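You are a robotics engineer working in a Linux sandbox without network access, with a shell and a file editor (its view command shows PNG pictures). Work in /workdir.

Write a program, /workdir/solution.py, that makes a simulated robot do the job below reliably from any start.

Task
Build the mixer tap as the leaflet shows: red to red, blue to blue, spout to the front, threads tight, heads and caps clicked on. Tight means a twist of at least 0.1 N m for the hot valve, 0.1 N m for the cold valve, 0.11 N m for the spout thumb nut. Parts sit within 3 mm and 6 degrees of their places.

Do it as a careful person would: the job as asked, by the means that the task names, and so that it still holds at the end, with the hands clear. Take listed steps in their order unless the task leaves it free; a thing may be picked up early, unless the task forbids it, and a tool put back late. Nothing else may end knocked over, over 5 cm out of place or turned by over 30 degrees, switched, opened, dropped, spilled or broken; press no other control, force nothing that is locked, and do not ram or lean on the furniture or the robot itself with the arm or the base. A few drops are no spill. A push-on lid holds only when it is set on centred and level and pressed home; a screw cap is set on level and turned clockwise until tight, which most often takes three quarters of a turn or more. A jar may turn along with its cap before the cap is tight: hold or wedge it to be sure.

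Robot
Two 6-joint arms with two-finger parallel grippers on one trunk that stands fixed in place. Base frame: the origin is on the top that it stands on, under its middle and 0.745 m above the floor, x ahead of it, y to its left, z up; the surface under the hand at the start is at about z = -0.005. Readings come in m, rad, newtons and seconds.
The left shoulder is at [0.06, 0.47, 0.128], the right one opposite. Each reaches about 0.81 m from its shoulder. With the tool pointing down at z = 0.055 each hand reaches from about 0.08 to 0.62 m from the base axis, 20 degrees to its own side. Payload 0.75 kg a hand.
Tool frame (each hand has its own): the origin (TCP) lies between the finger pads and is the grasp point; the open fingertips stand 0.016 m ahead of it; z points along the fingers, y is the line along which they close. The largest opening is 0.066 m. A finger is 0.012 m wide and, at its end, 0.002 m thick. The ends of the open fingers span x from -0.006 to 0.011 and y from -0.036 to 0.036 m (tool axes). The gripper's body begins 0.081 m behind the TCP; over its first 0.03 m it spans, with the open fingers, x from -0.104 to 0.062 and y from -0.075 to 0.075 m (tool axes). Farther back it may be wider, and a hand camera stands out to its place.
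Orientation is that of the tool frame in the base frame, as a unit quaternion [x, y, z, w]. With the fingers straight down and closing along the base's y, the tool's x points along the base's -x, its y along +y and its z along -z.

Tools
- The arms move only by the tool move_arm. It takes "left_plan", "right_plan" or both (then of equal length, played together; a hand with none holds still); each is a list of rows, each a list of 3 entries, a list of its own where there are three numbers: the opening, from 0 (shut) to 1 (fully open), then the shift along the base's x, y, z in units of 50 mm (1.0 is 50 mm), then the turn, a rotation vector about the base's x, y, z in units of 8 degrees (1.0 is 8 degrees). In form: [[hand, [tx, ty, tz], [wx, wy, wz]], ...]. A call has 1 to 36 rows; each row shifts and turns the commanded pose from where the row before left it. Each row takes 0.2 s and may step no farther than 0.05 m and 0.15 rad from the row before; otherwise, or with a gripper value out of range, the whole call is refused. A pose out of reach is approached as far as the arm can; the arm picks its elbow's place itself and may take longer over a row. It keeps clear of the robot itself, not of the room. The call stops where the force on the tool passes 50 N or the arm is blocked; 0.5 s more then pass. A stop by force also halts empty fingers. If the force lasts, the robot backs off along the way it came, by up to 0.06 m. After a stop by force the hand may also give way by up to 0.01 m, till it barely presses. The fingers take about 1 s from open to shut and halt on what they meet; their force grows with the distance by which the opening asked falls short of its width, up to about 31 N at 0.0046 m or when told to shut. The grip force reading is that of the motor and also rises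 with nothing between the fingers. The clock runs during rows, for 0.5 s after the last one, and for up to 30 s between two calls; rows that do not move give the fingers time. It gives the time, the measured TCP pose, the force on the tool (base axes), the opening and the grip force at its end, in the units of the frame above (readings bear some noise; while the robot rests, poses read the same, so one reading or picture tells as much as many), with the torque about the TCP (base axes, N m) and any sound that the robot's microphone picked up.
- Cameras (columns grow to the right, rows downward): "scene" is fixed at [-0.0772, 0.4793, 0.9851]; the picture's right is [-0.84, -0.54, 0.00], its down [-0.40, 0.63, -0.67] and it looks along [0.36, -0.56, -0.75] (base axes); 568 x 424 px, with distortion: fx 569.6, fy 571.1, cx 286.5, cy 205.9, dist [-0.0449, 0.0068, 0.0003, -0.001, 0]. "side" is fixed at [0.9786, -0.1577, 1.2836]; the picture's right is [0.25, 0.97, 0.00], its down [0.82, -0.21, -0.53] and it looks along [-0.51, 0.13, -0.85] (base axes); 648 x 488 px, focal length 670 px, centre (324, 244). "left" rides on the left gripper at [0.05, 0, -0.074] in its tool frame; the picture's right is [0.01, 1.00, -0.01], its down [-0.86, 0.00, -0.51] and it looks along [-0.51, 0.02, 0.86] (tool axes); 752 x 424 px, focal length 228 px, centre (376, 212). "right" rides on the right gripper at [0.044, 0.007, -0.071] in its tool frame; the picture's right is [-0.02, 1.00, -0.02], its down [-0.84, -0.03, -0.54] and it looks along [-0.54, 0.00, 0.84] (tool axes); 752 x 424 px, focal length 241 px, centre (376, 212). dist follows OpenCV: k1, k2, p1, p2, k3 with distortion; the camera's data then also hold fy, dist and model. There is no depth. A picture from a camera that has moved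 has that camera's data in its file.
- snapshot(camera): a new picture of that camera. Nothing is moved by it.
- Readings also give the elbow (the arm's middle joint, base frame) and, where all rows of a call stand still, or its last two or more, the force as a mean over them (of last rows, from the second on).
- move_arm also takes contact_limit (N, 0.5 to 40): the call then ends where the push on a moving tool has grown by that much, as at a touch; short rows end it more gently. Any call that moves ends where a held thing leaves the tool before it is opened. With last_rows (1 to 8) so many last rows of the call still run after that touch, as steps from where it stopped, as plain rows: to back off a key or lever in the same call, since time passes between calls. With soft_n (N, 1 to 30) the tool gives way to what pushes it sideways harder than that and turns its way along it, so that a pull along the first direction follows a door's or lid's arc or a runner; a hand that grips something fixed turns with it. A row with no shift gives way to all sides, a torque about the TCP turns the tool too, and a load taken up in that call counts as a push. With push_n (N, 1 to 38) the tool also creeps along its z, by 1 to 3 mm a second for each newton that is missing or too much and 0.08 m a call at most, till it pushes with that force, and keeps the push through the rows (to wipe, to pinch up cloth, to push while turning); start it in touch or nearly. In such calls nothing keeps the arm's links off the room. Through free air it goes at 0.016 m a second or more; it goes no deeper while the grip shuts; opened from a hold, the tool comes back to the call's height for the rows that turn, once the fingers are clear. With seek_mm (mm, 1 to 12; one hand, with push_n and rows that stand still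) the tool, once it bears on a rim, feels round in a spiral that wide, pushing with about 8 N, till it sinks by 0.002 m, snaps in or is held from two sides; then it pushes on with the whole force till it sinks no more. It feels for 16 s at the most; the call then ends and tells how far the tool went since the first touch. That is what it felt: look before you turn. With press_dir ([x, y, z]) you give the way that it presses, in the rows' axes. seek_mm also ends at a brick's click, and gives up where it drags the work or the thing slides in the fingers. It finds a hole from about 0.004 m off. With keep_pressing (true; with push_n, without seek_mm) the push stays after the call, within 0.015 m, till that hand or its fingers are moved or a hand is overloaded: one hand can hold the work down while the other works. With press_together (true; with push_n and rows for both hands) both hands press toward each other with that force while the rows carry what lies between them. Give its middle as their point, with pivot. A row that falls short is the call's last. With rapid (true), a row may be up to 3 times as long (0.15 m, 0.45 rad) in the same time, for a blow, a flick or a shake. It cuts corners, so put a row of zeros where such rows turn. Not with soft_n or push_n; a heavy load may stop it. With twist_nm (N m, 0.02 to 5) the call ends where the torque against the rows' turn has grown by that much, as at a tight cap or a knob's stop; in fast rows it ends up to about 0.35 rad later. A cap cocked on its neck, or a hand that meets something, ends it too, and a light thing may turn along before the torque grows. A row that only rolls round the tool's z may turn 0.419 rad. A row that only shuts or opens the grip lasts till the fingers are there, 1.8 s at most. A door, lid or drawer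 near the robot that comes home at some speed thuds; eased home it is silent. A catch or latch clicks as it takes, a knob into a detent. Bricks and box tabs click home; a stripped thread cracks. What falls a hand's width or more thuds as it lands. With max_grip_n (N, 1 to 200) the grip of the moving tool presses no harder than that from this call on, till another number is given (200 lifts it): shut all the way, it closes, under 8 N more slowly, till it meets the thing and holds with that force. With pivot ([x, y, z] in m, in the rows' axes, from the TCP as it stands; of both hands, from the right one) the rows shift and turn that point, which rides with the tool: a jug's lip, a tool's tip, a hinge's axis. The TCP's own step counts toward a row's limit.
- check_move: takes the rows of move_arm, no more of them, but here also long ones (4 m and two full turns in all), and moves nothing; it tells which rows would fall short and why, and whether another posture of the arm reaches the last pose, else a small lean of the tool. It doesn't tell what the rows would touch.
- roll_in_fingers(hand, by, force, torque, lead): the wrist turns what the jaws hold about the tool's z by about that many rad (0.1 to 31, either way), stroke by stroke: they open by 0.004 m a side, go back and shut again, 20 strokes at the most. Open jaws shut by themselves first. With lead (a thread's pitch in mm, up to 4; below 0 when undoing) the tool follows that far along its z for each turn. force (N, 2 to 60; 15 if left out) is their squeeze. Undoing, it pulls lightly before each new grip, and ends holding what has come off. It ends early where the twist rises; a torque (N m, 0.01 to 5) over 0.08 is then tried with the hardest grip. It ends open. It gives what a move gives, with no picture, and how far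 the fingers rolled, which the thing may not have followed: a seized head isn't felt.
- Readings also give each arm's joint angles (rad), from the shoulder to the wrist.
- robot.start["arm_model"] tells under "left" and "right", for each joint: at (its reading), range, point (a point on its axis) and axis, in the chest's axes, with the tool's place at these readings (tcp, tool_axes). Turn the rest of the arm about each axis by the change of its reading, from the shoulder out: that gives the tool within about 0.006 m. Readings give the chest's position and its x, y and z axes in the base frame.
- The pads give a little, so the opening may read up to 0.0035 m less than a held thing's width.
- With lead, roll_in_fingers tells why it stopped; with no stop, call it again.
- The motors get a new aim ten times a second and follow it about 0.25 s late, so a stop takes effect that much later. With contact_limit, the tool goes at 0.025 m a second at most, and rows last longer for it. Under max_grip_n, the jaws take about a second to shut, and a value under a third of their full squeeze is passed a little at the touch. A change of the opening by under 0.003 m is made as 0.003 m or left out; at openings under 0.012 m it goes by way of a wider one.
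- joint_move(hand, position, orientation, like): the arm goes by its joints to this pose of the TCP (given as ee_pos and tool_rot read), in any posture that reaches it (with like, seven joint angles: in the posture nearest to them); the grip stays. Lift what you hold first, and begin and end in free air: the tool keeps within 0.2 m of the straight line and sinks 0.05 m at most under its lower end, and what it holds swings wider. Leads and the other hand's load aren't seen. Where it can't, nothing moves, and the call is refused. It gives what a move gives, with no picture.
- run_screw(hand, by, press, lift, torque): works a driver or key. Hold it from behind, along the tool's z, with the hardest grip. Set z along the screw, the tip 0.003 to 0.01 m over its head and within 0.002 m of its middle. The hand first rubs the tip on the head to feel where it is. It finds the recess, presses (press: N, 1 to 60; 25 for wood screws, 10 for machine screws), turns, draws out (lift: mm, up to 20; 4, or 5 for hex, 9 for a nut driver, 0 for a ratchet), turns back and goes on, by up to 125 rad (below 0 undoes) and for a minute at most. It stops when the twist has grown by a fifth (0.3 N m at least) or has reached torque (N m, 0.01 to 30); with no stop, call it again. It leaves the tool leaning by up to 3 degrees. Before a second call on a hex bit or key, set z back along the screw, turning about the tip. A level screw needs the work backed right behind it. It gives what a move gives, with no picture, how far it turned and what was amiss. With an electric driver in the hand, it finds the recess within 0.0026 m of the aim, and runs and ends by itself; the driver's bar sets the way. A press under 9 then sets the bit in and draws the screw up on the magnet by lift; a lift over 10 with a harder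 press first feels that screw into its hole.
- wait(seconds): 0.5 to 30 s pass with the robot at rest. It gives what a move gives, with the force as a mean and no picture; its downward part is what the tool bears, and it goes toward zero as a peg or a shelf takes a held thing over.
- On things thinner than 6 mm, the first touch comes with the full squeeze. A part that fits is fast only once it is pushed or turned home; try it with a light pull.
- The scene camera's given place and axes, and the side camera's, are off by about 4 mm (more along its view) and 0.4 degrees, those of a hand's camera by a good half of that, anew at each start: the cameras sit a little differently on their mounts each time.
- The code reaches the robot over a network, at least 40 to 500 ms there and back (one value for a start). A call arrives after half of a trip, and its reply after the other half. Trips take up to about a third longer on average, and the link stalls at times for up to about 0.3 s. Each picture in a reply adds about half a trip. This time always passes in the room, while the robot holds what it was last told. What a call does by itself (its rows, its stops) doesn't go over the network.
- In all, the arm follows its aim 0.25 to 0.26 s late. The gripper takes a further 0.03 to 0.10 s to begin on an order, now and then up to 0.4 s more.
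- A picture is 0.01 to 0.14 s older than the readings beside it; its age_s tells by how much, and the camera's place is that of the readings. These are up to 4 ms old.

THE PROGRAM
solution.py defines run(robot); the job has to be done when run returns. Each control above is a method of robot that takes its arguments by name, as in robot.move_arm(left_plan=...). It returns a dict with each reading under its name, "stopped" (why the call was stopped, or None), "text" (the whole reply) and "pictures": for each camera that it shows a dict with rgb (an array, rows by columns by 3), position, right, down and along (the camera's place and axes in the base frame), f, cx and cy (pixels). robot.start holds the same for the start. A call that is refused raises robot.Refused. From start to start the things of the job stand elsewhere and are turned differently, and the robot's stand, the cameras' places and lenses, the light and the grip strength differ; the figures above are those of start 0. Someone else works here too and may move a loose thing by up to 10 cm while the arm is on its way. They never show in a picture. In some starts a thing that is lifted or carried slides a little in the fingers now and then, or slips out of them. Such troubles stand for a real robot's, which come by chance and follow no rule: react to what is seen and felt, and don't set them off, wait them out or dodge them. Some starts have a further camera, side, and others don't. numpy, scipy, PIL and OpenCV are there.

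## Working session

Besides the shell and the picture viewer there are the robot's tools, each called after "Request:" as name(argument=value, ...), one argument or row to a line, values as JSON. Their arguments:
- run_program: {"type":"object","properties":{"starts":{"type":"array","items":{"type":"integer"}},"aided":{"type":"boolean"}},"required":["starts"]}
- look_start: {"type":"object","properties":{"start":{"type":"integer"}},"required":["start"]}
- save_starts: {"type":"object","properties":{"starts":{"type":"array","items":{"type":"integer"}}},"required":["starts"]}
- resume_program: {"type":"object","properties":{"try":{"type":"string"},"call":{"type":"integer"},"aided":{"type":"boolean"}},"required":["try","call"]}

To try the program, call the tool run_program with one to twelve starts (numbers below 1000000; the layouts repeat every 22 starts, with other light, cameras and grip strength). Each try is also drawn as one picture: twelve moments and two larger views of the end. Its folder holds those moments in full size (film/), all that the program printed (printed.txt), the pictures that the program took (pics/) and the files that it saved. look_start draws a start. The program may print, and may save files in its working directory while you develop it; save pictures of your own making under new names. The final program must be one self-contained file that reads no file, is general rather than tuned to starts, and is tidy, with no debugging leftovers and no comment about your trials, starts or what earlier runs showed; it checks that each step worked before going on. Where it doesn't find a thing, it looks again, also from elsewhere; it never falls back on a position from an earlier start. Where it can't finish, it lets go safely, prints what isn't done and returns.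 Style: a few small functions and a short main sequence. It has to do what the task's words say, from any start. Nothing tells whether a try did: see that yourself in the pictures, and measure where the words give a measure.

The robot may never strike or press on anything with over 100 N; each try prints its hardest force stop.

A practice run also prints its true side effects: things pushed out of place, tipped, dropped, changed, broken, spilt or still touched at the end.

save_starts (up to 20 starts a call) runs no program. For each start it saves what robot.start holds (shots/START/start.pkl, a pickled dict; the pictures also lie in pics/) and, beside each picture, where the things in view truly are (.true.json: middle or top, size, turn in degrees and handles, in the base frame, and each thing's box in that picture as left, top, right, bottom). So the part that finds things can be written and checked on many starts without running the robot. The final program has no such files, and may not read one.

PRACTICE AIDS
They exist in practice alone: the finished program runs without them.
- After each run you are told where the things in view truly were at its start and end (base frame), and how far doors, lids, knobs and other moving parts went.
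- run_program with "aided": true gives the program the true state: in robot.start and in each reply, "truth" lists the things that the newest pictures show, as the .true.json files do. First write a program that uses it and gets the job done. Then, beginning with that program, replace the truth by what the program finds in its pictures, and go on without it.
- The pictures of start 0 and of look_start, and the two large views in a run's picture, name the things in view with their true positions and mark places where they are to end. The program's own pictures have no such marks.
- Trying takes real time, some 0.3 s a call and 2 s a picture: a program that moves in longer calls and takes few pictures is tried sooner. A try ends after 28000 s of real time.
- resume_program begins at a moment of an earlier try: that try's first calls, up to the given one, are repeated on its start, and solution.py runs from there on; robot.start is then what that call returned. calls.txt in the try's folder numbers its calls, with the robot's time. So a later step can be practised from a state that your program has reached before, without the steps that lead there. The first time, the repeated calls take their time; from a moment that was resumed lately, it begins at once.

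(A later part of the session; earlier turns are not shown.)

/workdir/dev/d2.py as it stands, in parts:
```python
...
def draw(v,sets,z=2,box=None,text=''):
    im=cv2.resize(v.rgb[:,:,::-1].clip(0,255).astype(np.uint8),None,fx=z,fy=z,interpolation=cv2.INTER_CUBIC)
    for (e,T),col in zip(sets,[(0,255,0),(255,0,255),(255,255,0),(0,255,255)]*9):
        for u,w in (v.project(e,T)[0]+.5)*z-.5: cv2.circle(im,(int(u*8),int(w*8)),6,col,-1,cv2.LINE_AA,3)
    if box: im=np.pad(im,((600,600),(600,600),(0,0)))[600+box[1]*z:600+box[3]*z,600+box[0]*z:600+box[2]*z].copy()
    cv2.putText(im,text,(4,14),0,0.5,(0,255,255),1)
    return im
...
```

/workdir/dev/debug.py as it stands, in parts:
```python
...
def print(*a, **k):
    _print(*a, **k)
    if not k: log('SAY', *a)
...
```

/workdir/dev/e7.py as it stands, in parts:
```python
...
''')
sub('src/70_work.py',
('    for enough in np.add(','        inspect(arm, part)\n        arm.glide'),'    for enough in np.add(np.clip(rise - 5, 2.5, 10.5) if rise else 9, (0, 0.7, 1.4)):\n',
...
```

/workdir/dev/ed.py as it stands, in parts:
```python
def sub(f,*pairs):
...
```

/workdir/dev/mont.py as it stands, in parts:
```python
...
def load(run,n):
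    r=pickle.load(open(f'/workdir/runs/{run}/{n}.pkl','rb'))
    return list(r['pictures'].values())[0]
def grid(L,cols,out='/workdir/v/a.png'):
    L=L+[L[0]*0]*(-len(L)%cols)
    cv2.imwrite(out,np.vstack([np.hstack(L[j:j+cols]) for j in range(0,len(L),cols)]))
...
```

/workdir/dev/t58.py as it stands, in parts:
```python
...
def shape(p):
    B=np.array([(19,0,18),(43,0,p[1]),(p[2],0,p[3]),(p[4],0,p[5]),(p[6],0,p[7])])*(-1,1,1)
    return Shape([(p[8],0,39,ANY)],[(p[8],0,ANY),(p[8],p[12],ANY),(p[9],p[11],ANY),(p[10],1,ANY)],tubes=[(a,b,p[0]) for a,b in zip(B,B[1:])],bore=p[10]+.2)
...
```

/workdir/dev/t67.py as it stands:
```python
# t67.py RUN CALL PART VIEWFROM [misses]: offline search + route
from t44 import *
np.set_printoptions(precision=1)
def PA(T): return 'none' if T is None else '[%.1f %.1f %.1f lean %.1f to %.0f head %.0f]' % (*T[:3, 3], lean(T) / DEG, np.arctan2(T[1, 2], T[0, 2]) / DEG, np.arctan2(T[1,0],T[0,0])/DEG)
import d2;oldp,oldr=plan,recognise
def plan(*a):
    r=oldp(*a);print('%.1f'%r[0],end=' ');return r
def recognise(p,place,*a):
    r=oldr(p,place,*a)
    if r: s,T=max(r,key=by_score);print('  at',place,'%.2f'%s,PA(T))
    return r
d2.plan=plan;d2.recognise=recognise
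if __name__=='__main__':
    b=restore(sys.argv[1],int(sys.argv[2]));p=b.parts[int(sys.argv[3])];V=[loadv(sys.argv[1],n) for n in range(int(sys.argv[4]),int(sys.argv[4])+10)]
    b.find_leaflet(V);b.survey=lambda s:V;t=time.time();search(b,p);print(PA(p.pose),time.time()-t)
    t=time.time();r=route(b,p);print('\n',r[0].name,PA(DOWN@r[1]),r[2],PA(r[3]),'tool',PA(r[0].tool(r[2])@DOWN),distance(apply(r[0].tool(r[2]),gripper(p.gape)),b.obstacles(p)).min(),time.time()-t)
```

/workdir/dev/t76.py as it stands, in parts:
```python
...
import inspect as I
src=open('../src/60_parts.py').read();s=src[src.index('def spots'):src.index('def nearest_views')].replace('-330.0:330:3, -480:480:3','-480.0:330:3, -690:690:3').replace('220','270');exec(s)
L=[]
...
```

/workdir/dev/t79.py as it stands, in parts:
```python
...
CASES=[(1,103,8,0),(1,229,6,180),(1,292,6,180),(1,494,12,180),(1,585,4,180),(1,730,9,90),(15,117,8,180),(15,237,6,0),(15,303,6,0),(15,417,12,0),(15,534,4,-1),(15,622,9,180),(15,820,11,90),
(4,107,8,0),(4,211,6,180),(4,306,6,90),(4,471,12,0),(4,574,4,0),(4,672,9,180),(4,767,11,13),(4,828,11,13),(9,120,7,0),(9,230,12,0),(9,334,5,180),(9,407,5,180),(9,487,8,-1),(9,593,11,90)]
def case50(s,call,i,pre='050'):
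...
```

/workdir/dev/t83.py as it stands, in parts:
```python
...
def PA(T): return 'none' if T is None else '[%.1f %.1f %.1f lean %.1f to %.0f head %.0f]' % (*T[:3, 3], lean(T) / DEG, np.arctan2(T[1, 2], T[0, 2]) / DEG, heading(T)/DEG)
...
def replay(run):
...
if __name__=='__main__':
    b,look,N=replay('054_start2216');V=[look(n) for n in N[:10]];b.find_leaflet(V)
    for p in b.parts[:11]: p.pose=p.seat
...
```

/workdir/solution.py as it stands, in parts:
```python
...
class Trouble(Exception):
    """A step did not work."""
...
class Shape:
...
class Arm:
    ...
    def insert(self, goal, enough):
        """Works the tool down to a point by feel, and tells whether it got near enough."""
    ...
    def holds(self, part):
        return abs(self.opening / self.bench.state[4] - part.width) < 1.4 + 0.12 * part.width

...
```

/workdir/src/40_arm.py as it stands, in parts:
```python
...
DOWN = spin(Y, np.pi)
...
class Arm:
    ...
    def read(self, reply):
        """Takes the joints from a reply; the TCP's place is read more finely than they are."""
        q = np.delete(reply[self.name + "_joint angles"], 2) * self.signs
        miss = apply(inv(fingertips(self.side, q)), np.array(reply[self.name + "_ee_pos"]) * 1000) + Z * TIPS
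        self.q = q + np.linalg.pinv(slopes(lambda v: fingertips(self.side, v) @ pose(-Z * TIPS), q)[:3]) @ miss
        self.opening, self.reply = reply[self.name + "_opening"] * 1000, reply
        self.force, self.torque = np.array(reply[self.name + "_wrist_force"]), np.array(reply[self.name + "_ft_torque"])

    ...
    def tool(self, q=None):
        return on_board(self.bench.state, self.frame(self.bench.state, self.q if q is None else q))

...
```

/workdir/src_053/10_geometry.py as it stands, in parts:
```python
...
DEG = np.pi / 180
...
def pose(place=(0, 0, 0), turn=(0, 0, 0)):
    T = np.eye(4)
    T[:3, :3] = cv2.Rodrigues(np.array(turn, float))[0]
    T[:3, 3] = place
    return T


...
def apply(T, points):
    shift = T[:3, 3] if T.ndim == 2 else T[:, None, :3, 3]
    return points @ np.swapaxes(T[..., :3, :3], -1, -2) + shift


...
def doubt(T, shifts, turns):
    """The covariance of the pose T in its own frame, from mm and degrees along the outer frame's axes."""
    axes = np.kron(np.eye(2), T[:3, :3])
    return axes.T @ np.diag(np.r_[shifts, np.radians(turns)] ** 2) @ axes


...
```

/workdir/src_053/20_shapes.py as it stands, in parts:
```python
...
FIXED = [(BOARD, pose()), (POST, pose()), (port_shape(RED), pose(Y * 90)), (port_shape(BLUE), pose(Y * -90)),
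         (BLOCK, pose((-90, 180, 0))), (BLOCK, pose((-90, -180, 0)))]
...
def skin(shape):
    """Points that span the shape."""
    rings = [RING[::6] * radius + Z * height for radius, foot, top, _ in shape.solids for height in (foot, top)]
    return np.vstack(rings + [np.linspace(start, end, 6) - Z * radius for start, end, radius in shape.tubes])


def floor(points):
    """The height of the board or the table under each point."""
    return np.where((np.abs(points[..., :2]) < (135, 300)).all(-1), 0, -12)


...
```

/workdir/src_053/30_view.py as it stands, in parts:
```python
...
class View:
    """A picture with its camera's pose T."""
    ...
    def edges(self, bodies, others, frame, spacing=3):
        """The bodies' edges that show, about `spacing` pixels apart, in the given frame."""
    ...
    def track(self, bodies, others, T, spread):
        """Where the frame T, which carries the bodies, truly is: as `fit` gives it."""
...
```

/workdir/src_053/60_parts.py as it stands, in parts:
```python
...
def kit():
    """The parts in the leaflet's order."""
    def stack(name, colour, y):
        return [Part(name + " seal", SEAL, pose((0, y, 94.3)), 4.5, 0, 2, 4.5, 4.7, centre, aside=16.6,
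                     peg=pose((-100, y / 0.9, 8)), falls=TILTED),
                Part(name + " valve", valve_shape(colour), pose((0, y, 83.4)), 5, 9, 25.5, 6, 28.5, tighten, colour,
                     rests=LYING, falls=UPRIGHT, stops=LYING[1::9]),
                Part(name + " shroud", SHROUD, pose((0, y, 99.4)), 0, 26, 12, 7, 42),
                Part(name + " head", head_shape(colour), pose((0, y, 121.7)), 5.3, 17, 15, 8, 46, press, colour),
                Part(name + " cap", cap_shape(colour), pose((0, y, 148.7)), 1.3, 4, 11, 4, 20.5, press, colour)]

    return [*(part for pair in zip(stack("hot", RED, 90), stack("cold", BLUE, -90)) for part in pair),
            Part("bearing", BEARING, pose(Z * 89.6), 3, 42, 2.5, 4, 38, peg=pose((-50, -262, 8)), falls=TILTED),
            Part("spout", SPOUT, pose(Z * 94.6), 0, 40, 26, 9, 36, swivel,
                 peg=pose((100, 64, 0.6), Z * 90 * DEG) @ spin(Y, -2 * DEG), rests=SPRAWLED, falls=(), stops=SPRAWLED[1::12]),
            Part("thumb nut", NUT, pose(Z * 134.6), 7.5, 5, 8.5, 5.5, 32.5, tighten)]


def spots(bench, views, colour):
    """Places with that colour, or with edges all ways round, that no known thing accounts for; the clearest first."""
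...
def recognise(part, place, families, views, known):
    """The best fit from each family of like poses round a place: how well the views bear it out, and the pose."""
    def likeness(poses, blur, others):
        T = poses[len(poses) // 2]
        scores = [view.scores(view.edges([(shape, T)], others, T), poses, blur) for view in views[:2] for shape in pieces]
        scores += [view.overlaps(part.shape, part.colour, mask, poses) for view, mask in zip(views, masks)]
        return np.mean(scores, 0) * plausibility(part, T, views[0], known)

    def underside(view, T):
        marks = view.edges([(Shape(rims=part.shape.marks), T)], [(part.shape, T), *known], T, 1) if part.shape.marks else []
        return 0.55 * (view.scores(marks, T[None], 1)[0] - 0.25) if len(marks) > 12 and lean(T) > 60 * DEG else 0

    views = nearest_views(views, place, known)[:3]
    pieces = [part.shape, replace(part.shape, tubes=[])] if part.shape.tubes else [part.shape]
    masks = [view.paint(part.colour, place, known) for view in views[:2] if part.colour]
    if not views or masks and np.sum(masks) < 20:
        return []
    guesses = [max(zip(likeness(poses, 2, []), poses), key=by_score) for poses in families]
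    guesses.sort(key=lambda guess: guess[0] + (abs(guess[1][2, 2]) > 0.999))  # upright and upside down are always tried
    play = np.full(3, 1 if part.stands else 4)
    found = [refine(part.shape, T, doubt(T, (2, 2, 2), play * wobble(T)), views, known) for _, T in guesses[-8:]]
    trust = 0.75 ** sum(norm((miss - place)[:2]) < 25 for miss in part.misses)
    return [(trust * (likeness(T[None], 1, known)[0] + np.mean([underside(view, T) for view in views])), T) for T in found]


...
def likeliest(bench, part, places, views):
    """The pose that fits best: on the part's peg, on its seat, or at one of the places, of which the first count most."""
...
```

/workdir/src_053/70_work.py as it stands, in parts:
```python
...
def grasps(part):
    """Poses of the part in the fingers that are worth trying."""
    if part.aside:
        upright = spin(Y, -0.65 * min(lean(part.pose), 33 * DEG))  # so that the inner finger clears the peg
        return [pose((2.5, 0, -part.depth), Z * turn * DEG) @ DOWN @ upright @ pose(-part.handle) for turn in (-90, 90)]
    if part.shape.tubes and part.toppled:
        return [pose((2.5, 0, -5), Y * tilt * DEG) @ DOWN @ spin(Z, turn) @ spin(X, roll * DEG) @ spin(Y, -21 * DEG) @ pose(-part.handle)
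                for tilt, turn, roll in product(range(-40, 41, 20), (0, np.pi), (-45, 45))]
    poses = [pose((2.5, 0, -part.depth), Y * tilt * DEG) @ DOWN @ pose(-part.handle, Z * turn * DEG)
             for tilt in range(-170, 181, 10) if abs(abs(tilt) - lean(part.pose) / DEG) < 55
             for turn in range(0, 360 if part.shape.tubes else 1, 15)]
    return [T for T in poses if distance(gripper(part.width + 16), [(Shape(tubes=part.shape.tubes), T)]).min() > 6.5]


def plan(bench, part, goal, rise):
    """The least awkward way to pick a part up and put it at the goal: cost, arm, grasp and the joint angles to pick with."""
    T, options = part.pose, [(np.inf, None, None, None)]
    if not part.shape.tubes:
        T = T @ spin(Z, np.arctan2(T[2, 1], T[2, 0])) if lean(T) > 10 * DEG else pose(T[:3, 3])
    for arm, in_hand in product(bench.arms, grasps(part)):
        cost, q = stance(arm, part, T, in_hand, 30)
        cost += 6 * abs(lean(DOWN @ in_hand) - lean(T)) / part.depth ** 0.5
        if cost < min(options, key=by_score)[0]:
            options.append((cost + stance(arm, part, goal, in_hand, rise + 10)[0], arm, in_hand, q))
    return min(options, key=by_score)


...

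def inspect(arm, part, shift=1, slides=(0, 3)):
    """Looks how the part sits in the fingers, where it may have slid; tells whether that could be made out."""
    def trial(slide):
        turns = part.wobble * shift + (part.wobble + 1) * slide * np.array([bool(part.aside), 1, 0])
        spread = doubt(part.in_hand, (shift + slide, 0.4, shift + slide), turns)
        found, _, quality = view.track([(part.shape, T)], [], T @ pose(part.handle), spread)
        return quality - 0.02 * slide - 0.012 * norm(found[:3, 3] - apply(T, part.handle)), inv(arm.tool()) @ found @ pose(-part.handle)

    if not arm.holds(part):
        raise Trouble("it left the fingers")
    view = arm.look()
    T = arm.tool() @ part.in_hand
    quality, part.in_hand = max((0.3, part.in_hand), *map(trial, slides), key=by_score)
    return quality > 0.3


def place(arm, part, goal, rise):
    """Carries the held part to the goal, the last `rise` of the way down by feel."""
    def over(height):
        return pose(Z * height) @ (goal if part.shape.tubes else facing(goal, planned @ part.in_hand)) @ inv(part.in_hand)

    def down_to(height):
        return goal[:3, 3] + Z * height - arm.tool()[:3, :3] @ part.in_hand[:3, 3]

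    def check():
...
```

View /workdir/v/a.png

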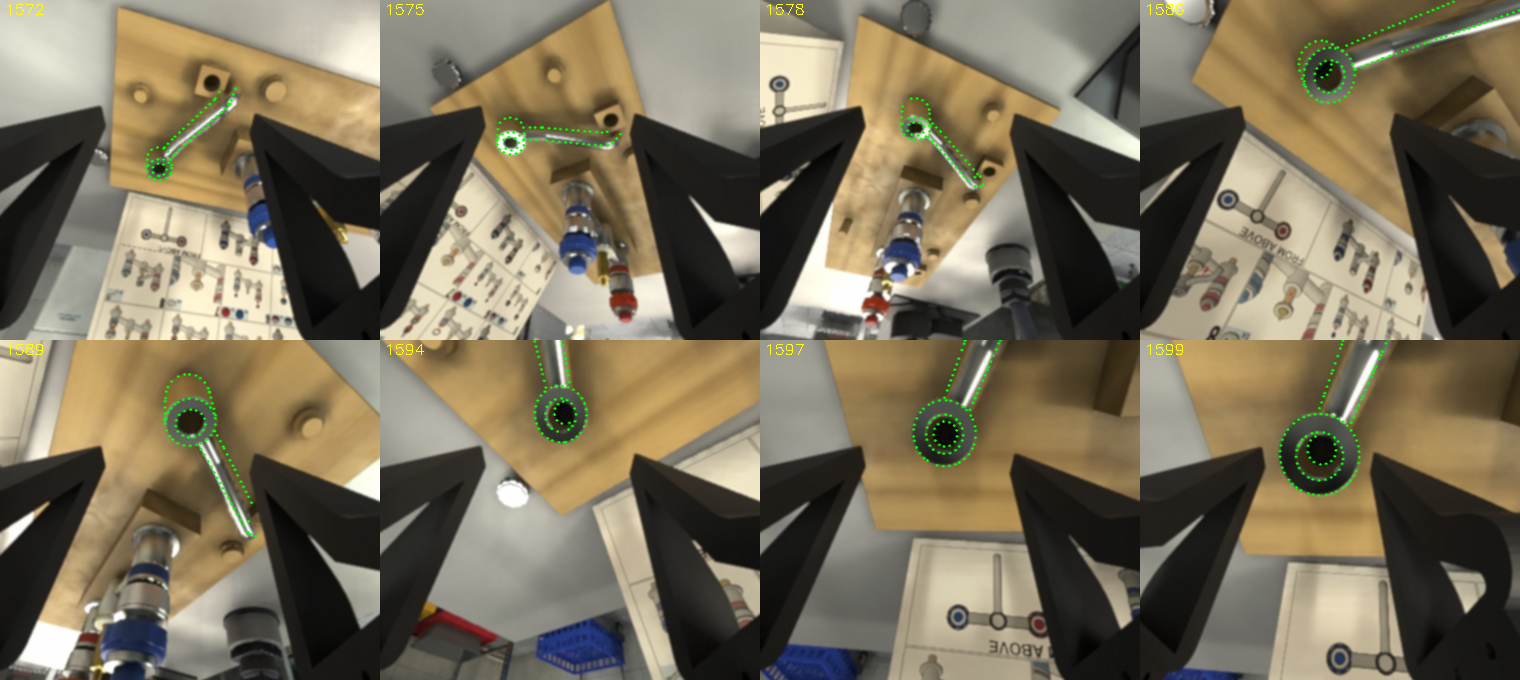

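```bash
cd /workdir/dev && cat > t84.py <<'EOF'
from t83 import *
old=View.track
def tr(v,*a):
    r=old(v,*a);v.q=max(getattr(v,'q',0),r[2]);return r
View.track=tr
b,look,N=replay('053_start2202');V=[look(n) for n in N[:10]]
for p in b.parts[:6]: p.pose=p.seat
p=b.parts[6];W=[]
for n,o,held in((839,66,0),(841,58,0),(850,47,1),(856,47,1),(859,47,1),(906,47,1),(918,47,1),(936,63,0),(944,66,0),(946,58,0),(954,47,1),(958,47,1),(964,47,1),(1016,47,1),(1020,47,1),(1066,63,0),(1070,22,0),(1072,22,0),(1094,66,0)):
    a=b.arms[n<940];a.load=p if held else None;p.in_hand=pose((2.5,0,-8))@DOWN@pose(-p.handle);p.pose=pose(Z*5)@p.seat if n>930 and not held else None
    v=look(n,o);q=v.q
    T=a.tool()@p.in_hand if held else p.pose
    if T is not None:
        T,_,k=max((v.track([(p.shape,T)],[],T,doubt(T,(4,4,5),[s]*3)) for s in (2,6,12,12)),key=lambda r:r[2])
        W.append(draw(v,[(v.edges(FIXED,[(p.shape,T)],pose(),6),pose()),(v.edges([(p.shape,T)],[],pose(),6),pose())],1,(126,40,626,400),str(n)))
    print(n,v.located,'%.2f'%q,PA(a.tool()@DOWN),PA(T),b.state[:5])
grid([W[i] for i in(2,4,5,6,10,12,13,15,16)],3)
EOF
python t84.py; awk '$1>1040 && $1<1100' ../runs/053_start2202/calls.txt | awk '{printf "%s:%s ",$1,substr($4,1,2)}'
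```

```text
839 True 0.68 [68.6 -174.0 56.7 lean 29.3 to 31 head 30] none [323.55 -12.39   7.48  -0.08   1.04]
841 True 0.79 [52.7 -181.7 25.6 lean 30.1 to 30 head 30] none [323.57 -12.39   7.68  -0.08   1.04]
850 True 0.68 [51.5 -182.7 46.9 lean 30.2 to 31 head 30] [49.7 -184.5 41.4 lean 9.4 to 39 head 31] [323.56 -12.36   7.71  -0.08   1.04]
856 True 0.76 [0.2 90.5 185.4 lean 23.8 to -135 head -135] [1.3 91.7 179.6 lean 2.8 to -131 head -135] [323.64 -12.48   7.94  -0.08   1.04]
859 True 0.72 [-0.8 90.9 155.8 lean 23.3 to -136 head -135] [-0.0 92.1 149.8 lean 1.9 to -121 head -135] [323.66 -12.41   8.06  -0.08   1.04]
906 True 0.71 [-1.6 89.7 174.9 lean 24.4 to -135 head -135] [-0.8 91.1 169.1 lean 3.5 to -118 head -135] [323.66 -12.39   8.08  -0.08   1.04]
918 True 0.71 [-0.4 90.0 154.4 lean 23.6 to -135 head -135] [0.6 91.1 148.7 lean 2.5 to -134 head -135] [323.66 -12.4    8.13  -0.08   1.04]
936 True 0.72 [-4.5 87.5 173.6 lean 24.1 to -135 head -135] [4.0 92.9 135.5 lean 4.4 to 57 head -0] [323.6  -12.52   7.99  -0.08   1.04]
944 True 0.69 [6.1 86.8 194.2 lean 10.3 to -73 head -75] [1.7 94.2 134.5 lean 5.9 to 23 head -1] [323.17 -11.82   6.81  -0.08   1.04]
946 True 0.64 [3.8 93.2 158.8 lean 9.1 to -58 head -76] [-0.7 90.6 135.8 lean 13.6 to 42 head -0] [322.81 -11.53   7.18  -0.08   1.04]
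954 True 0.67 [1.1 92.5 188.8 lean 8.2 to -57 head -75] [-0.9 90.1 184.0 lean 13.0 to 39 head -74] [322.74 -11.42   7.07  -0.08   1.04]
958 True 0.73 [-1.8 90.3 182.3 lean 10.6 to -60 head -60] [-3.3 89.3 177.8 lean 8.2 to 31 head -60] [322.64 -11.29   6.94  -0.08   1.04]
964 True 0.71 [-3.1 90.3 157.1 lean 13.0 to -61 head -60] [-4.1 90.3 152.4 lean 7.2 to 6 head -60] [322.51 -11.18   6.98  -0.08   1.04]
1016 True 0.71 [-4.5 89.9 172.2 lean 12.6 to -62 head -60] [-5.7 89.6 168.0 lean 7.1 to 13 head -58] [322.48 -11.12   6.94  -0.08   1.04]
1020 True 0.71 [-3.6 89.2 155.8 lean 13.2 to -60 head -60] [-5.0 89.0 151.5 lean 8.0 to 7 head -59] [322.37 -11.03   7.03  -0.08   1.04]
1066 True 0.72 [2.7 90.8 180.9 lean 10.6 to -64 head -60] [0.1 92.1 135.7 lean 13.8 to 31 head -3] [322.33 -10.97   6.97  -0.08   1.04]
1070 True 0.79 [-0.2 90.4 189.7 lean 0.3 to -112 head -55] [-1.4 90.8 137.8 lean 17.6 to 35 head 1] [322.37 -10.94   6.98  -0.08   1.04]
1072 True 0.78 [-0.9 89.4 168.6 lean 0.3 to 13 head -55] [-0.6 91.4 137.6 lean 14.9 to 37 head 7] [322.36 -10.92   7.07  -0.08   1.04]
1094 True 0.74 [-29.7 132.3 193.6 lean 0.7 to -62 head -74] [-0.8 92.5 124.5 lean 1.8 to -37 head 1] [322.47 -10.87   7.    -0.08   1.04]
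1041:jo 1042:jo 1043:mo 1044:sn 1045:jo 1046:mo 1047:sn 1048:jo 1049:jo 1050:mo 1051:jo 1052:mo 1053:sn 1054:jo 1055:jo 1056:mo 1057:sn 1058:jo 1059:jo 1060:mo 1061:sn 1062:jo 1063:jo 1064:mo 1065:sn 1066:jo 1067:mo 1068:sn 1069:jo 1070:jo 1071:mo 1072:jo 1073:mo 1074:sn 1075:jo 1076:jo 1077:jo 1078:mo 1079:sn 1080:jo 1081:mo 1082:sn 1083:jo 1084:mo 1085:sn 1086:mo 1087:sn 1088:mo 1089:mo 1090:mo 1091:mo 1092:mo 1093:mo 1094:mo 1095:mo 1096:mo 1097:mo 1098:mo 1099:mo 
```

View /workdir/v/a.png

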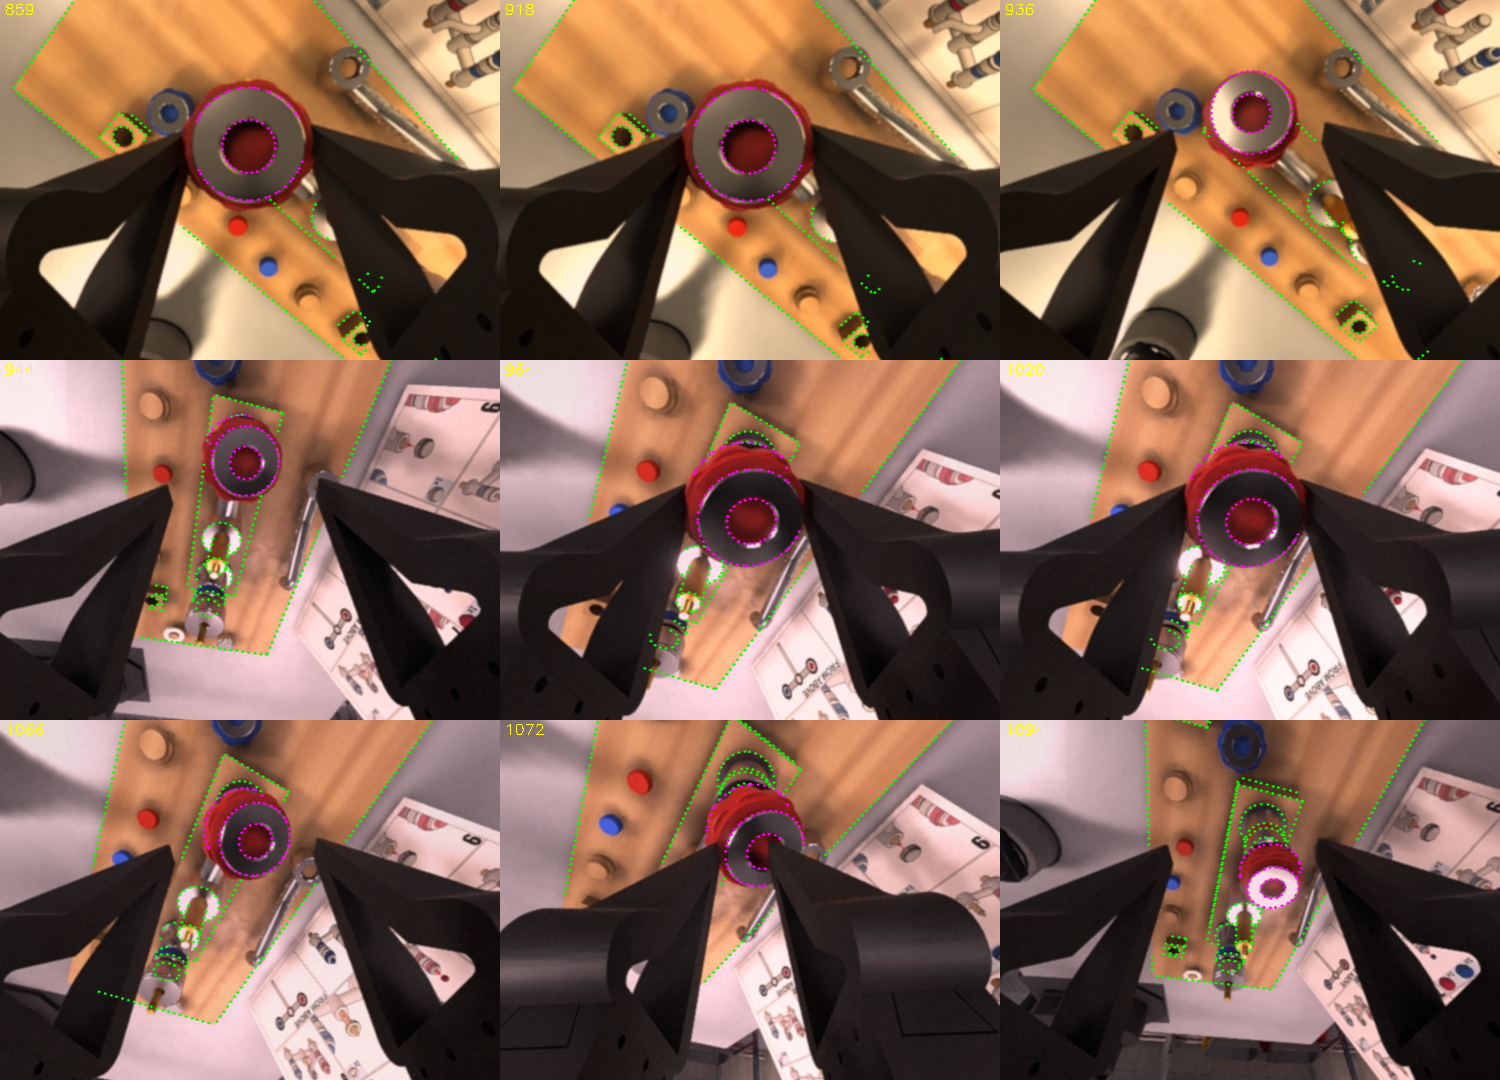

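```bash
cd /workdir/dev && cat > t85.py <<'EOF'
from t83 import *
D=[]
for run,seq in(('053_start2202',[(1450,20,180),1455,1457,1463,1504,1509,1562,1569,1620,1626,1632,(1656,20,-30),1660,1662,1668]),('054_start2216',[(1347,20,0),1351,1353,1360,1409,1415,1468,1477,1526,1538,(1609,20,-30),1615,1618,1679,1684,1710,1719])):
    b,look,N=replay(run);V=[look(n) for n in N[:10]]
    for p in b.parts[:11]: p.pose=p.seat
    p=b.parts[11];W=[];a=b.arms[1];a.load=p
    for n in seq:
        if type(n) is tuple:
            n=n[0];H=[pose((2.5,0,-9),Y*t*DEG)@DOWN@pose(-p.handle,Z*u*DEG) for t in(-20,0,20) for u in range(0,360,15)];p.in_hand=H[0]
        else:
            c=apply(p.in_hand,p.handle);H=[pose(c,Y*s*DEG)@pose(-c)@p.in_hand for s in range(-60,61,12)]
        v=look(n,37);R=[]
        for h in H:
            T=a.tool()@h;f,_,k=v.track([(p.shape,T)],[],T@pose(p.handle),doubt(h,(3,.5,3),(1,4,3)));R.append((k,f@pose(-p.handle)))
        k,T=max(R,key=by_score);p.in_hand=inv(a.tool())@T
        print(n,int(v.located),'%.2f'%k,'hand',PA(DOWN@p.in_hand),'at',PA(T),np.array([r[0] for r in R]) if len(R)<20 and n in(1455,1351,1660,1615) else '',flush=True)
        W.append(draw(v,[(v.edges([(p.shape,T)],[],pose(),6),pose())],1,(256,40,496,340),str(n)))
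    D+=W[:12]
grid(D,6)
EOF
python t85.py
```

```text
1450 1 0.84 hand [-0.9 -0.2 -15.5 lean 0.8 to 153 head -105] at [37.6 -196.9 47.3 lean 35.9 to 18 head -87] 
1455 1 0.76 hand [-12.2 -0.2 -12.5 lean 34.3 to 1 head -105] at [-86.7 5.5 300.4 lean 41.8 to -163 head 67] [0.24 0.29 0.25 0.32 0.28 0.28 0.32 0.75 0.76 0.58 0.26]
1457 1 0.79 hand [-12.3 -0.0 -12.3 lean 34.5 to 0 head -105] at [4.0 2.7 171.7 lean 11.0 to -133 head 66] 
1463 1 0.57 hand [-12.5 -0.2 -14.2 lean 37.1 to 1 head -105] at [-1.2 0.6 137.7 lean 6.9 to -149 head 63] 
1504 1 0.67 hand [-14.1 -0.1 -10.4 lean 42.0 to -0 head -106] at [2.7 1.6 152.6 lean 12.3 to -165 head 63] 
1509 1 0.75 hand [-14.2 -0.0 -10.2 lean 42.0 to -0 head -106] at [-0.0 0.0 140.4 lean 6.7 to -136 head 63] 
1562 1 0.76 hand [-14.4 0.4 -9.7 lean 42.6 to -2 head -107] at [1.1 2.5 155.0 lean 7.3 to -138 head 62] 
1569 1 0.75 hand [-14.4 0.4 -9.7 lean 42.6 to -1 head -107] at [0.1 0.8 141.1 lean 5.4 to -128 head 61] 
1620 1 0.58 hand [-16.3 0.6 -7.4 lean 53.6 to -3 head -109] at [3.4 1.5 148.6 lean 14.3 to -180 head 59] 
1626 1 0.66 hand [-14.7 -0.5 -6.2 lean 48.3 to -0 head -106] at [-186.1 -13.8 32.1 lean 11.9 to 144 head 32] 
1632 1 0.77 hand [-15.8 -0.0 -7.4 lean 49.3 to -1 head -107] at [-185.0 -12.7 0.8 lean 13.6 to 147 head 29] 
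1656 1 0.75 hand [-1.1 -0.1 -16.0 lean 3.3 to 176 head 105] at [-185.9 -17.2 29.2 lean 17.1 to 146 head 103] 
1660 1 0.61 hand [-0.7 -0.1 -15.9 lean 4.8 to 179 head 105] at [-97.7 3.7 301.2 lean 20.3 to -112 head 136] [0.39 0.4  0.33 0.39 0.36 0.58 0.61 0.51 0.25 0.3  0.23]
1662 1 0.69 hand [-0.9 0.1 -15.9 lean 4.7 to -179 head 105] at [2.5 1.4 168.1 lean 5.3 to -133 head 137] 
1668 1 0.69 hand [-1.6 0.5 -15.6 lean 3.9 to -172 head 105] at [-0.7 -0.2 139.9 lean 0.8 to -43 head 137] 
1347 1 0.65 hand [11.1 -0.1 -14.2 lean 33.6 to -180 head 3] at [-177.9 -21.9 32.5 lean 27.8 to 176 head 3] 
1351 1 0.60 hand [19.4 0.1 -5.0 lean 62.6 to 180 head -1] at [-81.2 8.5 301.5 lean 36.5 to -167 head -8] [0.33 0.3  0.57 0.6  0.58 0.38 0.34 0.29 0.34 0.31 0.31]
1353 1 0.59 hand [19.6 0.3 -5.2 lean 62.9 to -180 head 1] at [7.8 10.6 168.9 lean 29.7 to -137 head 3] 
1360 1 0.54 hand [19.3 0.1 -5.0 lean 62.6 to 180 head -1] at [0.3 -1.3 140.9 lean 20.7 to -140 head -2] 
1409 1 0.52 hand [19.4 0.1 -5.0 lean 62.8 to 180 head 1] at [3.5 10.1 158.5 lean 23.0 to -137 head -0] Traceback (most recent call last):
  File "/workdir/dev/t85.py", line 12, in <module>
    v=look(n,37);R=[]
  File "/workdir/dev/t83.py", line 14, in look
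    f=F[n];a=b.arms['right' in os.path.basename(f)];r.pic=dict(json.load(open(f[:-3]+'json')),rgb=cv2.imread(f)[:,:,::-1])
      ~^^^
KeyError: 1415
```

View /workdir/v/a.png

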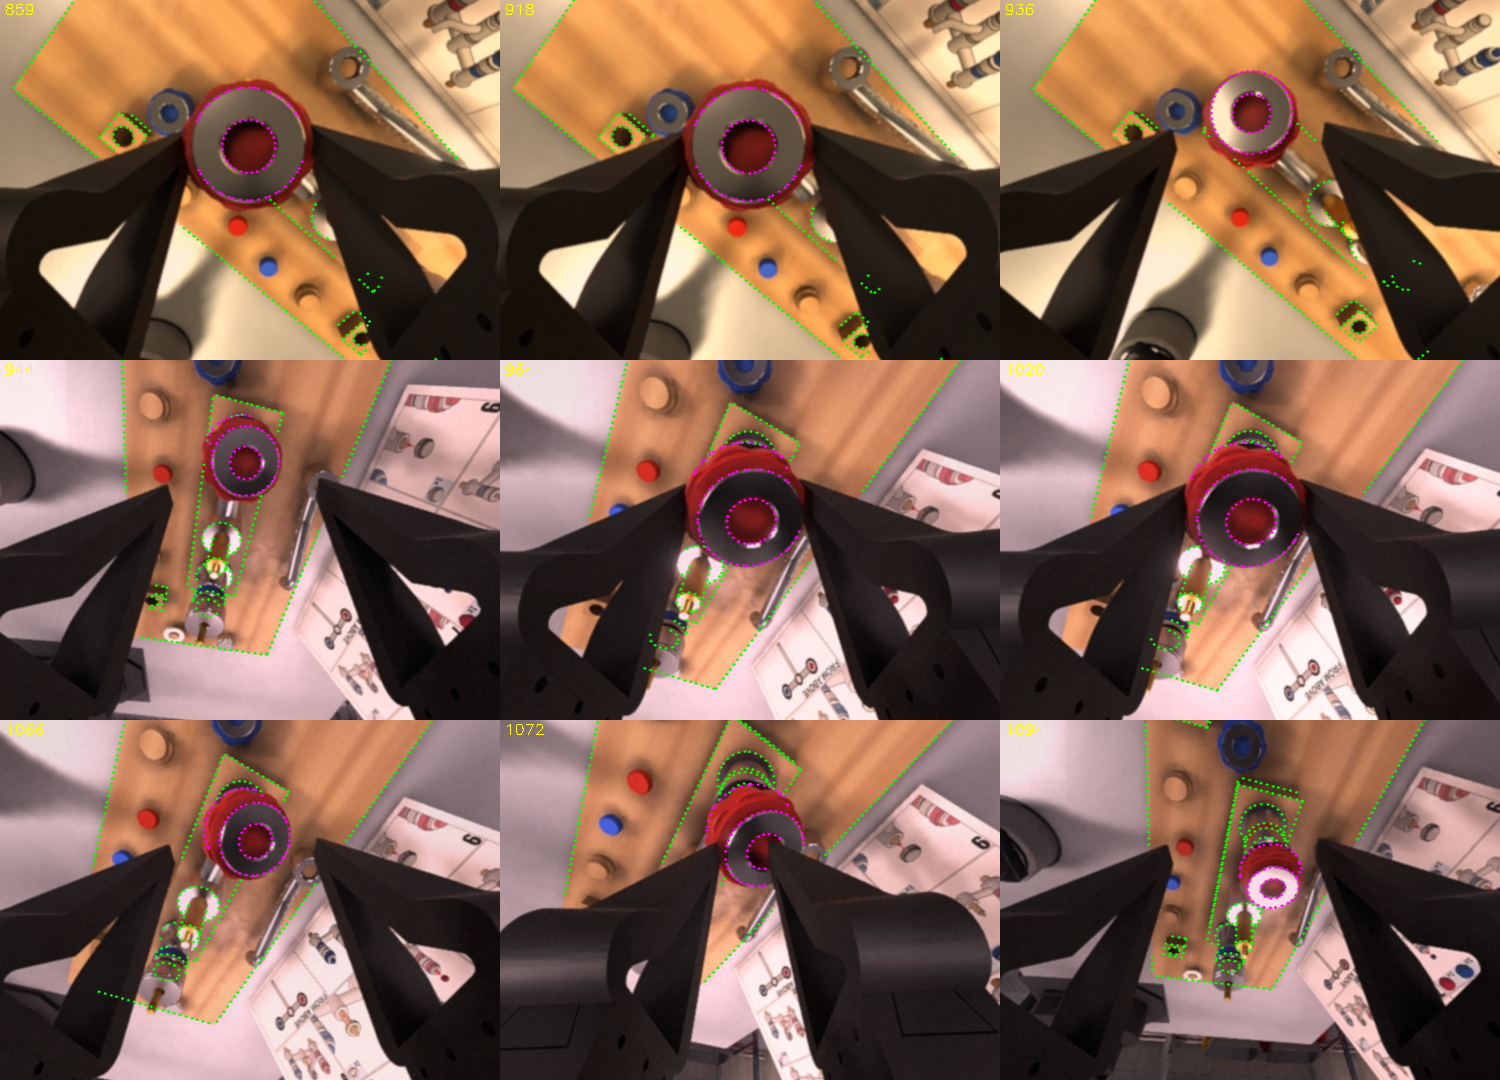

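```bash
cd /workdir/dev && cat > t86.py <<'EOF'
import glob,re,numpy as np,pickle
from t83 import *
for run in sorted(glob.glob('/workdir/runs/04[0-8]_*')+glob.glob('/workdir/runs/05[12]_*')):
    name='';k=0;o=[]
    try: L=open(run+'/log.txt').read().split('\n')
    except: continue
    for l in L:
        if 'PLAN' in l: name=' '.join(l.split()[3:5]);k=0
        if ' inspect' in l:
            k+=1;m=re.findall(r'\[(\S+) (\S+) (\S+) lean (\S+) to (\S+)\]',l);a,b=np.array(m[:2],float)
            if norm(a[:3]-b[:3])>2.6 or abs(a[3]-b[3])>7: o.append('%s#%d %s %.0f'%(name[:10],k,(b-a)[:3].round(1),b[3]-a[3]))
        if 'left the fingers' in l: o.append('LEFT '+name)
    if o: print(run[-11:],'; '.join(o[:5]))
EOF
python t86.py | cut -c1-230 | head -40
```

```text
040_start15 hot valve#1 [ 1.5 -0.3  2.5] 2
040_start17 cold seal#1 [-1.3  0.6  0.5] 10
043_start11 spout [100#1 [ 2.7 -0.2 -0.9] -6; LEFT thumb nut
043_start12 spout [100#1 [-3.7  0.6  0. ] -6
043_start13 spout [100#1 [-5.2  0.   2.2] -6
043_start14 hot head#10 [ 0.3  0.  -2.9] -1; spout [100#1 [-4.  -0.3 -0.8] -7
043_start16 cold head#2 [4.  0.1 3.4] 9; spout [90.#1 [-0.9  1.4  2.2] 3; spout [-6.#1 [ 3.4 -0.3  0.7] 8
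044_start11 spout [100#2 [ 4.3  0.4 -1.6] 7
044_start13 hot seal#1 [-1.7 -0.1  2.6] -2; hot head#1 [ 5.2 -0.4  1.6] 6
044_start19 hot cap#1 [ 1.5  0.1 -6.6] 1
/044_start8 hot valve#1 [-2.5  0.1  0.8] 0
045_start20 hot seal#1 [-2.8 -0.8  4.6] -12; LEFT cold head
045_start24 hot head#1 [-2.2  0.  -1.9] -5
045_start25 cold head#1 [-2.1 -0.1 -3.3] -6; hot cap#1 [-2.2 -0.   4.7] 1; hot cap#1 [-2.   0.   4.1] 1; hot cap#1 [ 1.2  0.  -3.5] 2
045_start27 spout [100#1 [3.3 0.4 0. ] 4
047_start22 hot cap#2 [ 0.9 -0.1 -2.5] 1
047_start29 cold head#1 [-0.9  0.  -3.1] -4
047_start31 hot valve#1 [ 2.3 -1.3 -0.8] -5
047_start32 cold seal#1 [-0.3 -0.6  2.1] -8
048_start40 hot head#2 [ 2.6  0.1 -4.3] -0; spout [100#1 [6.2 0.3 0.2] 13
048_start42 LEFT spout [100.0
048_start43 cold seal#1 [ 0.2 -0.8  2.8] -7
048_start47 hot seal#1 [ 1.5 -0.8  5.3] -7; hot seal#2 [ 0.3 -0.2 -1.4] -10; LEFT hot valve; cold valve#1 [ 2.1 -0.6 -3.2] -2; hot head#2 [ 0.9  0.1 -4.6] 0
051_start55 cold valve#2 [2.1 1.5 0.8] 3
051_start56 hot head#1 [-2.4 -0.1  1.5] -3
051_start60 cold head#2 [-0.9  0.3 -2.8] -3
051_start79 hot seal#1 [-1.  -0.4  2.1] -7; hot head#1 [-2.2  0.1 -2.6] -5; cold head#1 [-1.5  0.1  2.5] 0
052_start63 cold seal#1 [1.6 1.2 2.9] -12; spout [100#1 [ 5.   0.3 -2.3] 1; spout [100#2 [-8.1 -0.3  1. ] -10
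052_start70 cold head#1 [-1.6 -0.1  2.8] 0; bearing [-#1 [ 1.4  0.3 -2.6] 4
052_start71 cold head#1 [-1.5  0.1  2.4] 0
052_start74 hot head#1 [-1.7  0.  -2.6] -4; cold head#2 [-2.4 -0.1 -3. ] -6
052_start77 hot head#1 [-1.3 -0.1  2.3] 0
```

```bash
cd /workdir && cp solution.py solution_054.py && python - <<'EOF'
import sys; sys.path.insert(0,'dev')
from ed import sub
sub('src/60_parts.py','0, 40, 26, 9, 36, swivel','0, 40, 33, 4.5, 36, swivel',
 'pieces = [part.shape, replace(part.shape, tubes=[])] if','pieces = [Shape(tubes=part.shape.tubes), replace(part.shape, tubes=[])] if')
sub('src/70_work.py','[(Shape(tubes=part.shape.tubes), T)]).min() > 6.5]','[(Shape(tubes=part.shape.tubes), T)]).min() > 2]',
'''/ part.depth ** 0.5
''','''/ part.depth ** 0.5
        cost += 8 * (abs(in_hand[1, 1]) - 0.5) * bool(part.shape.tubes)  # the tube's weight swings it between the fingers
''',
('def inspect(arm, part','def place(arm'),'''def inspect(arm, part, shift=1, slides=(0, 3)):
    """Looks how the part sits in the fingers, where it may have slid; tells whether it is still much as it was."""
    def trial(slide, swing=0):
        T = arm.tool() @ pose(handle, Y * swing) @ pose(-handle) @ part.in_hand
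        turns = part.wobble * shift + (part.wobble + 1) * slide * np.array([bool(part.aside), 1, 0])
        spread = doubt(part.in_hand, (shift + slide, 0.4, shift + slide), turns)
        found, _, quality = view.track([(part.shape, T)], [], T @ pose(part.handle), spread)
        quality -= 0.02 * slide + 0.05 * bool(swing) + 0.012 * norm(found[:3, 3] - apply(T, part.handle))
        return quality, inv(arm.tool()) @ found @ pose(-part.handle), not swing

    if not arm.holds(part):
        raise Trouble("it left the fingers")
    view, handle = arm.look(), apply(part.in_hand, part.handle)
    swung = [trial(3, swing) for swing in np.outer((-1, 1), np.arange(0.3, 1.4, 0.2)).flat if part.shape.tubes]
    _, part.in_hand, steady = max((0.3, part.in_hand, False), *map(trial, slides), *swung, key=by_score)
    return steady


''')
EOF
grep -n "def inspect" -A22 src/70_work.py; cat dev/ed.py; cat dev/x8.py | head -30; cd dev; python -c "
import pickle;c=pickle.load(open('cases.pkl','rb'));print([(k,x.get('name',x.get('part'))) for k,x in enumerate(c) if 'spout' in str(x.get('name',x.get('part'))) or x.get('part')==11], c[0].keys())"
```

```text
195:def inspect(arm, part, shift=1, slides=(0, 3)):
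196-    """Looks how the part sits in the fingers, where it may have slid; tells whether it is still much as it was."""
197-    def trial(slide, swing=0):
198-        T = arm.tool() @ pose(handle, Y * swing) @ pose(-handle) @ part.in_hand
199-        turns = part.wobble * shift + (part.wobble + 1) * slide * np.array([bool(part.aside), 1, 0])
200-        spread = doubt(part.in_hand, (shift + slide, 0.4, shift + slide), turns)
201-        found, _, quality = view.track([(part.shape, T)], [], T @ pose(part.handle), spread)
202-        quality -= 0.02 * slide + 0.05 * bool(swing) + 0.012 * norm(found[:3, 3] - apply(T, part.handle))
203-        return quality, inv(arm.tool()) @ found @ pose(-part.handle), not swing
204-
205-    if not arm.holds(part):
206-        raise Trouble("it left the fingers")
207-    view, handle = arm.look(), apply(part.in_hand, part.handle)
208-    swung = [trial(3, swing) for swing in np.outer((-1, 1), np.arange(0.3, 1.4, 0.2)).flat if part.shape.tubes]
209-    _, part.in_hand, steady = max((0.3, part.in_hand, False), *map(trial, slides), *swung, key=by_score)
210-    return steady
211-
212-
213-def place(arm, part, goal, rise):
214-    """Carries the held part to the goal, the last `rise` of the way down by feel."""
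215-    def over(height):
216-        return pose(Z * height) @ (goal if part.shape.tubes else facing(goal, planned @ part.in_hand)) @ inv(part.in_hand)
217-
def sub(f,*pairs):
    f='/workdir/'+f; s=open(f).read()
    for a,b in zip(pairs[::2],pairs[1::2]):
        if isinstance(a,tuple):
            i=s.index(a[0]); j=s.index(a[1],i+1) if a[1] else len(s); s=s[:i]+b+s[j:]
        else:
            assert s.count(a)==1,(s.count(a),a); s=s.replace(a,b)
    open(f,'w').write(s)

# practice only: topples parts over the board, to exercise the recovery
_R = np.random.default_rng()
def topple(bench, part):
    while part.aside and part.lies_at(part.peg, 4): tip_up(bench, part)
    goal = stops(bench, part)[0] if not part.shape.tubes else stops(bench, part)[_R.integers(3)]
    _, arm, in_hand, q = plan(bench, part, goal, 0)
    approach(arm, part, in_hand, q, part.gape); pick(arm, part, in_hand)
    p = goal[:3, 3] * (1, 1, 0) + (20, 0, 0); o = []
    for t in range(0, 360, 20):
        T = pose(p + Z * (75 if part.aside or part.shape.tubes else 55), Z * t * DEG) @ spin(X if part.aside or part.shape.tubes else Y, (55 if part.aside or part.shape.tubes else -65) * DEG) @ DOWN
        o.append(awkwardness(arm, T, 30, part.gape, bench.obstacles(part)) + (arm.clearance([T], bench.loose(part) + FIXED[1:]),))
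    arm.travel(min(o, key=lambda o: o[0] + 5 * (o[2] < 10))[1])
    arm.grip(arm.opening + 10); arm.load = None; arm.look(); log('SAY TEST DROP', part.name); tel(part)
    for _ in range(5):
        if not works(part.name, move, bench, part): works(part.name, recover, bench, part, tries=2)
        if part.pose is not None and not part.toppled: break
    log('DONE', part.name, PA(part.pose)); tel(part, 'FINAL')
    if part.pose is not None and not part.toppled:
        home = HOME[part.name] if not part.aside and not part.shape.tubes else stops(bench, part)[-1]
        c, arm, in_hand, q = plan(bench, part, home, 0)
        if c < 30: approach(arm, part, in_hand, q, part.gape); pick(arm, part, in_hand); place(arm, part, home, 0)
HOME = {}
def run(robot):
    bench = Bench(robot, kit()); take_stock(bench); HOME.update({p.name: p.pose for p in bench.parts}); k = _R.integers(2)
    for i in (8 + k, 6 + k, 12, 4 + k, 9 - k, 11):
        for a in bench.arms: a.failures = []
        if not works('test', topple, bench, bench.parts[i]): works('test', recover, bench, bench.parts[i], tries=2)
    bench.make_way()
[(8, 11), (33, 11), (46, 11), (47, 11), (55, 11), (56, 11), (63, 11)] dict_keys(['run', 'part', 'truth', 'searches', 'close'])
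```

```bash
cd /workdir/dev && export OMP_NUM_THREADS=1 OPENBLAS_NUM_THREADS=1; cat > t87.py <<'EOF'
from t79 import *
for s,call,i,tilt in CASES:
    if i==11:
        b,p,T0,V,C=case50(s,call,i)
        T=likeliest(b,p,spots(b,V,None),V);place=apply(T,Z*skin(p.shape).mean(0));place[2]=max(place[2],floor(place)+12)
        print(s,call,tilt,'then',PA(T0),'now',PA(T),PA(likeliest(b,p,[place],V+C)),flush=True)
EOF
(python t83.py; python t87.py) > /tmp/a1 2>&1 & python t74.py 8 33 47 55 56 63 > /tmp/a2 2>&1; wait; cat /tmp/a1 /tmp/a2 | cut -c1-200; grep -A1 "FOUND spout" ../runs/050*/log.txt | grep TRUE | cut -c1-130
```

```text
[np.True_, np.True_, np.True_, np.True_, np.True_, np.True_, np.True_, np.True_, np.True_, np.True_, np.True_, np.True_, np.True_]
[47.7 -225.1 5.7 lean 14.8 to 148 head -31]
[58.1 -216.1 18.0 lean 90.0 to -135 head -40]
[47.2 -223.2 5.1 lean 13.1 to 157 head -32]
[48.5 -224.5 5.7 lean 16.7 to 154 head -30]
[40.6 -203.7 16.1 lean 69.8 to -121 head -39]
[54.0 -222.4 18.0 lean 90.0 to -143 head -48]
15 820 90 then none now [-166.3 107.5 8.3 lean 89.6 to -148 head 122] [-166.4 106.4 7.5 lean 90.3 to -148 head 122]
4 767 13 then [-4.4 3.0 93.6 lean 46.4 to 92 head -79] now [-158.1 76.7 -7.3 lean 12.0 to 152 head -25] [-158.3 76.6 -7.2 lean 12.2 to 150 head -24]
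4 828 13 then [-158.2 76.7 -5.6 lean 13.5 to 150 head -29] now [-158.2 76.8 -7.6 lean 12.1 to 152 head -25] [-158.6 76.8 -6.3 lean 12.3 to 149 head -24]
9 593 90 then [-189.4 92.5 5.5 lean 91.4 to -148 head 122] now [-222.1 71.3 8.5 lean 92.6 to 33 head 123] [-229.2 81.8 6.1 lean 89.5 to 29 head 119]
8 spout [142.6  88.9   9.1] 90 OK  true 0.48 [142.7  95.4   3.3] 93 false 0.44 [172.1  89.9   6.6] 82 27s
33 spout [ -75.2 -224.5   20.6] 171 BAD true - false 0.46 [ -71.2 -222.4   22.9] 9 32s
Traceback (most recent call last):
  File "/workdir/dev/t74.py", line 28, in <module>
    print(k,p.name,*c['truth'],'OK ' if p.pose is not None and right(p.pose) else 'BAD','true',show([f for f in F if right(f[1])]),'false',show([f for f in F if not right(f[1]) and (has_room(p.shape,f
    ~~~~~^^^^^^^^^^^^^^^^^^^^^^^^^^^^^^^^^^^^^^^^^^^^^^^^^^^^^^^^^^^^^^^^^^^^^^^^^^^^^^^^^^^^^^^^^^^^^^^^^^^^^^^^^^^^^^^^^^^^^^^^^^^^^^^^^^^^^^^^^^^^^^^^^^^^^^^^^^^^^^^^^^^^^^^^^^^^^^^^^^^^^^^^^^^^^^^
TypeError: Value after * must be an iterable, not NoneType
../runs/050_start4/log.txt- 767  1272s TRUE spout [-223.5  111.2    8.5] foot -24.3 tilt 13 yaw -28
../runs/050_start4/log.txt- 828  1399s TRUE spout [-223.5  111.2    8.5] foot -24.3 tilt 13 yaw -28
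```

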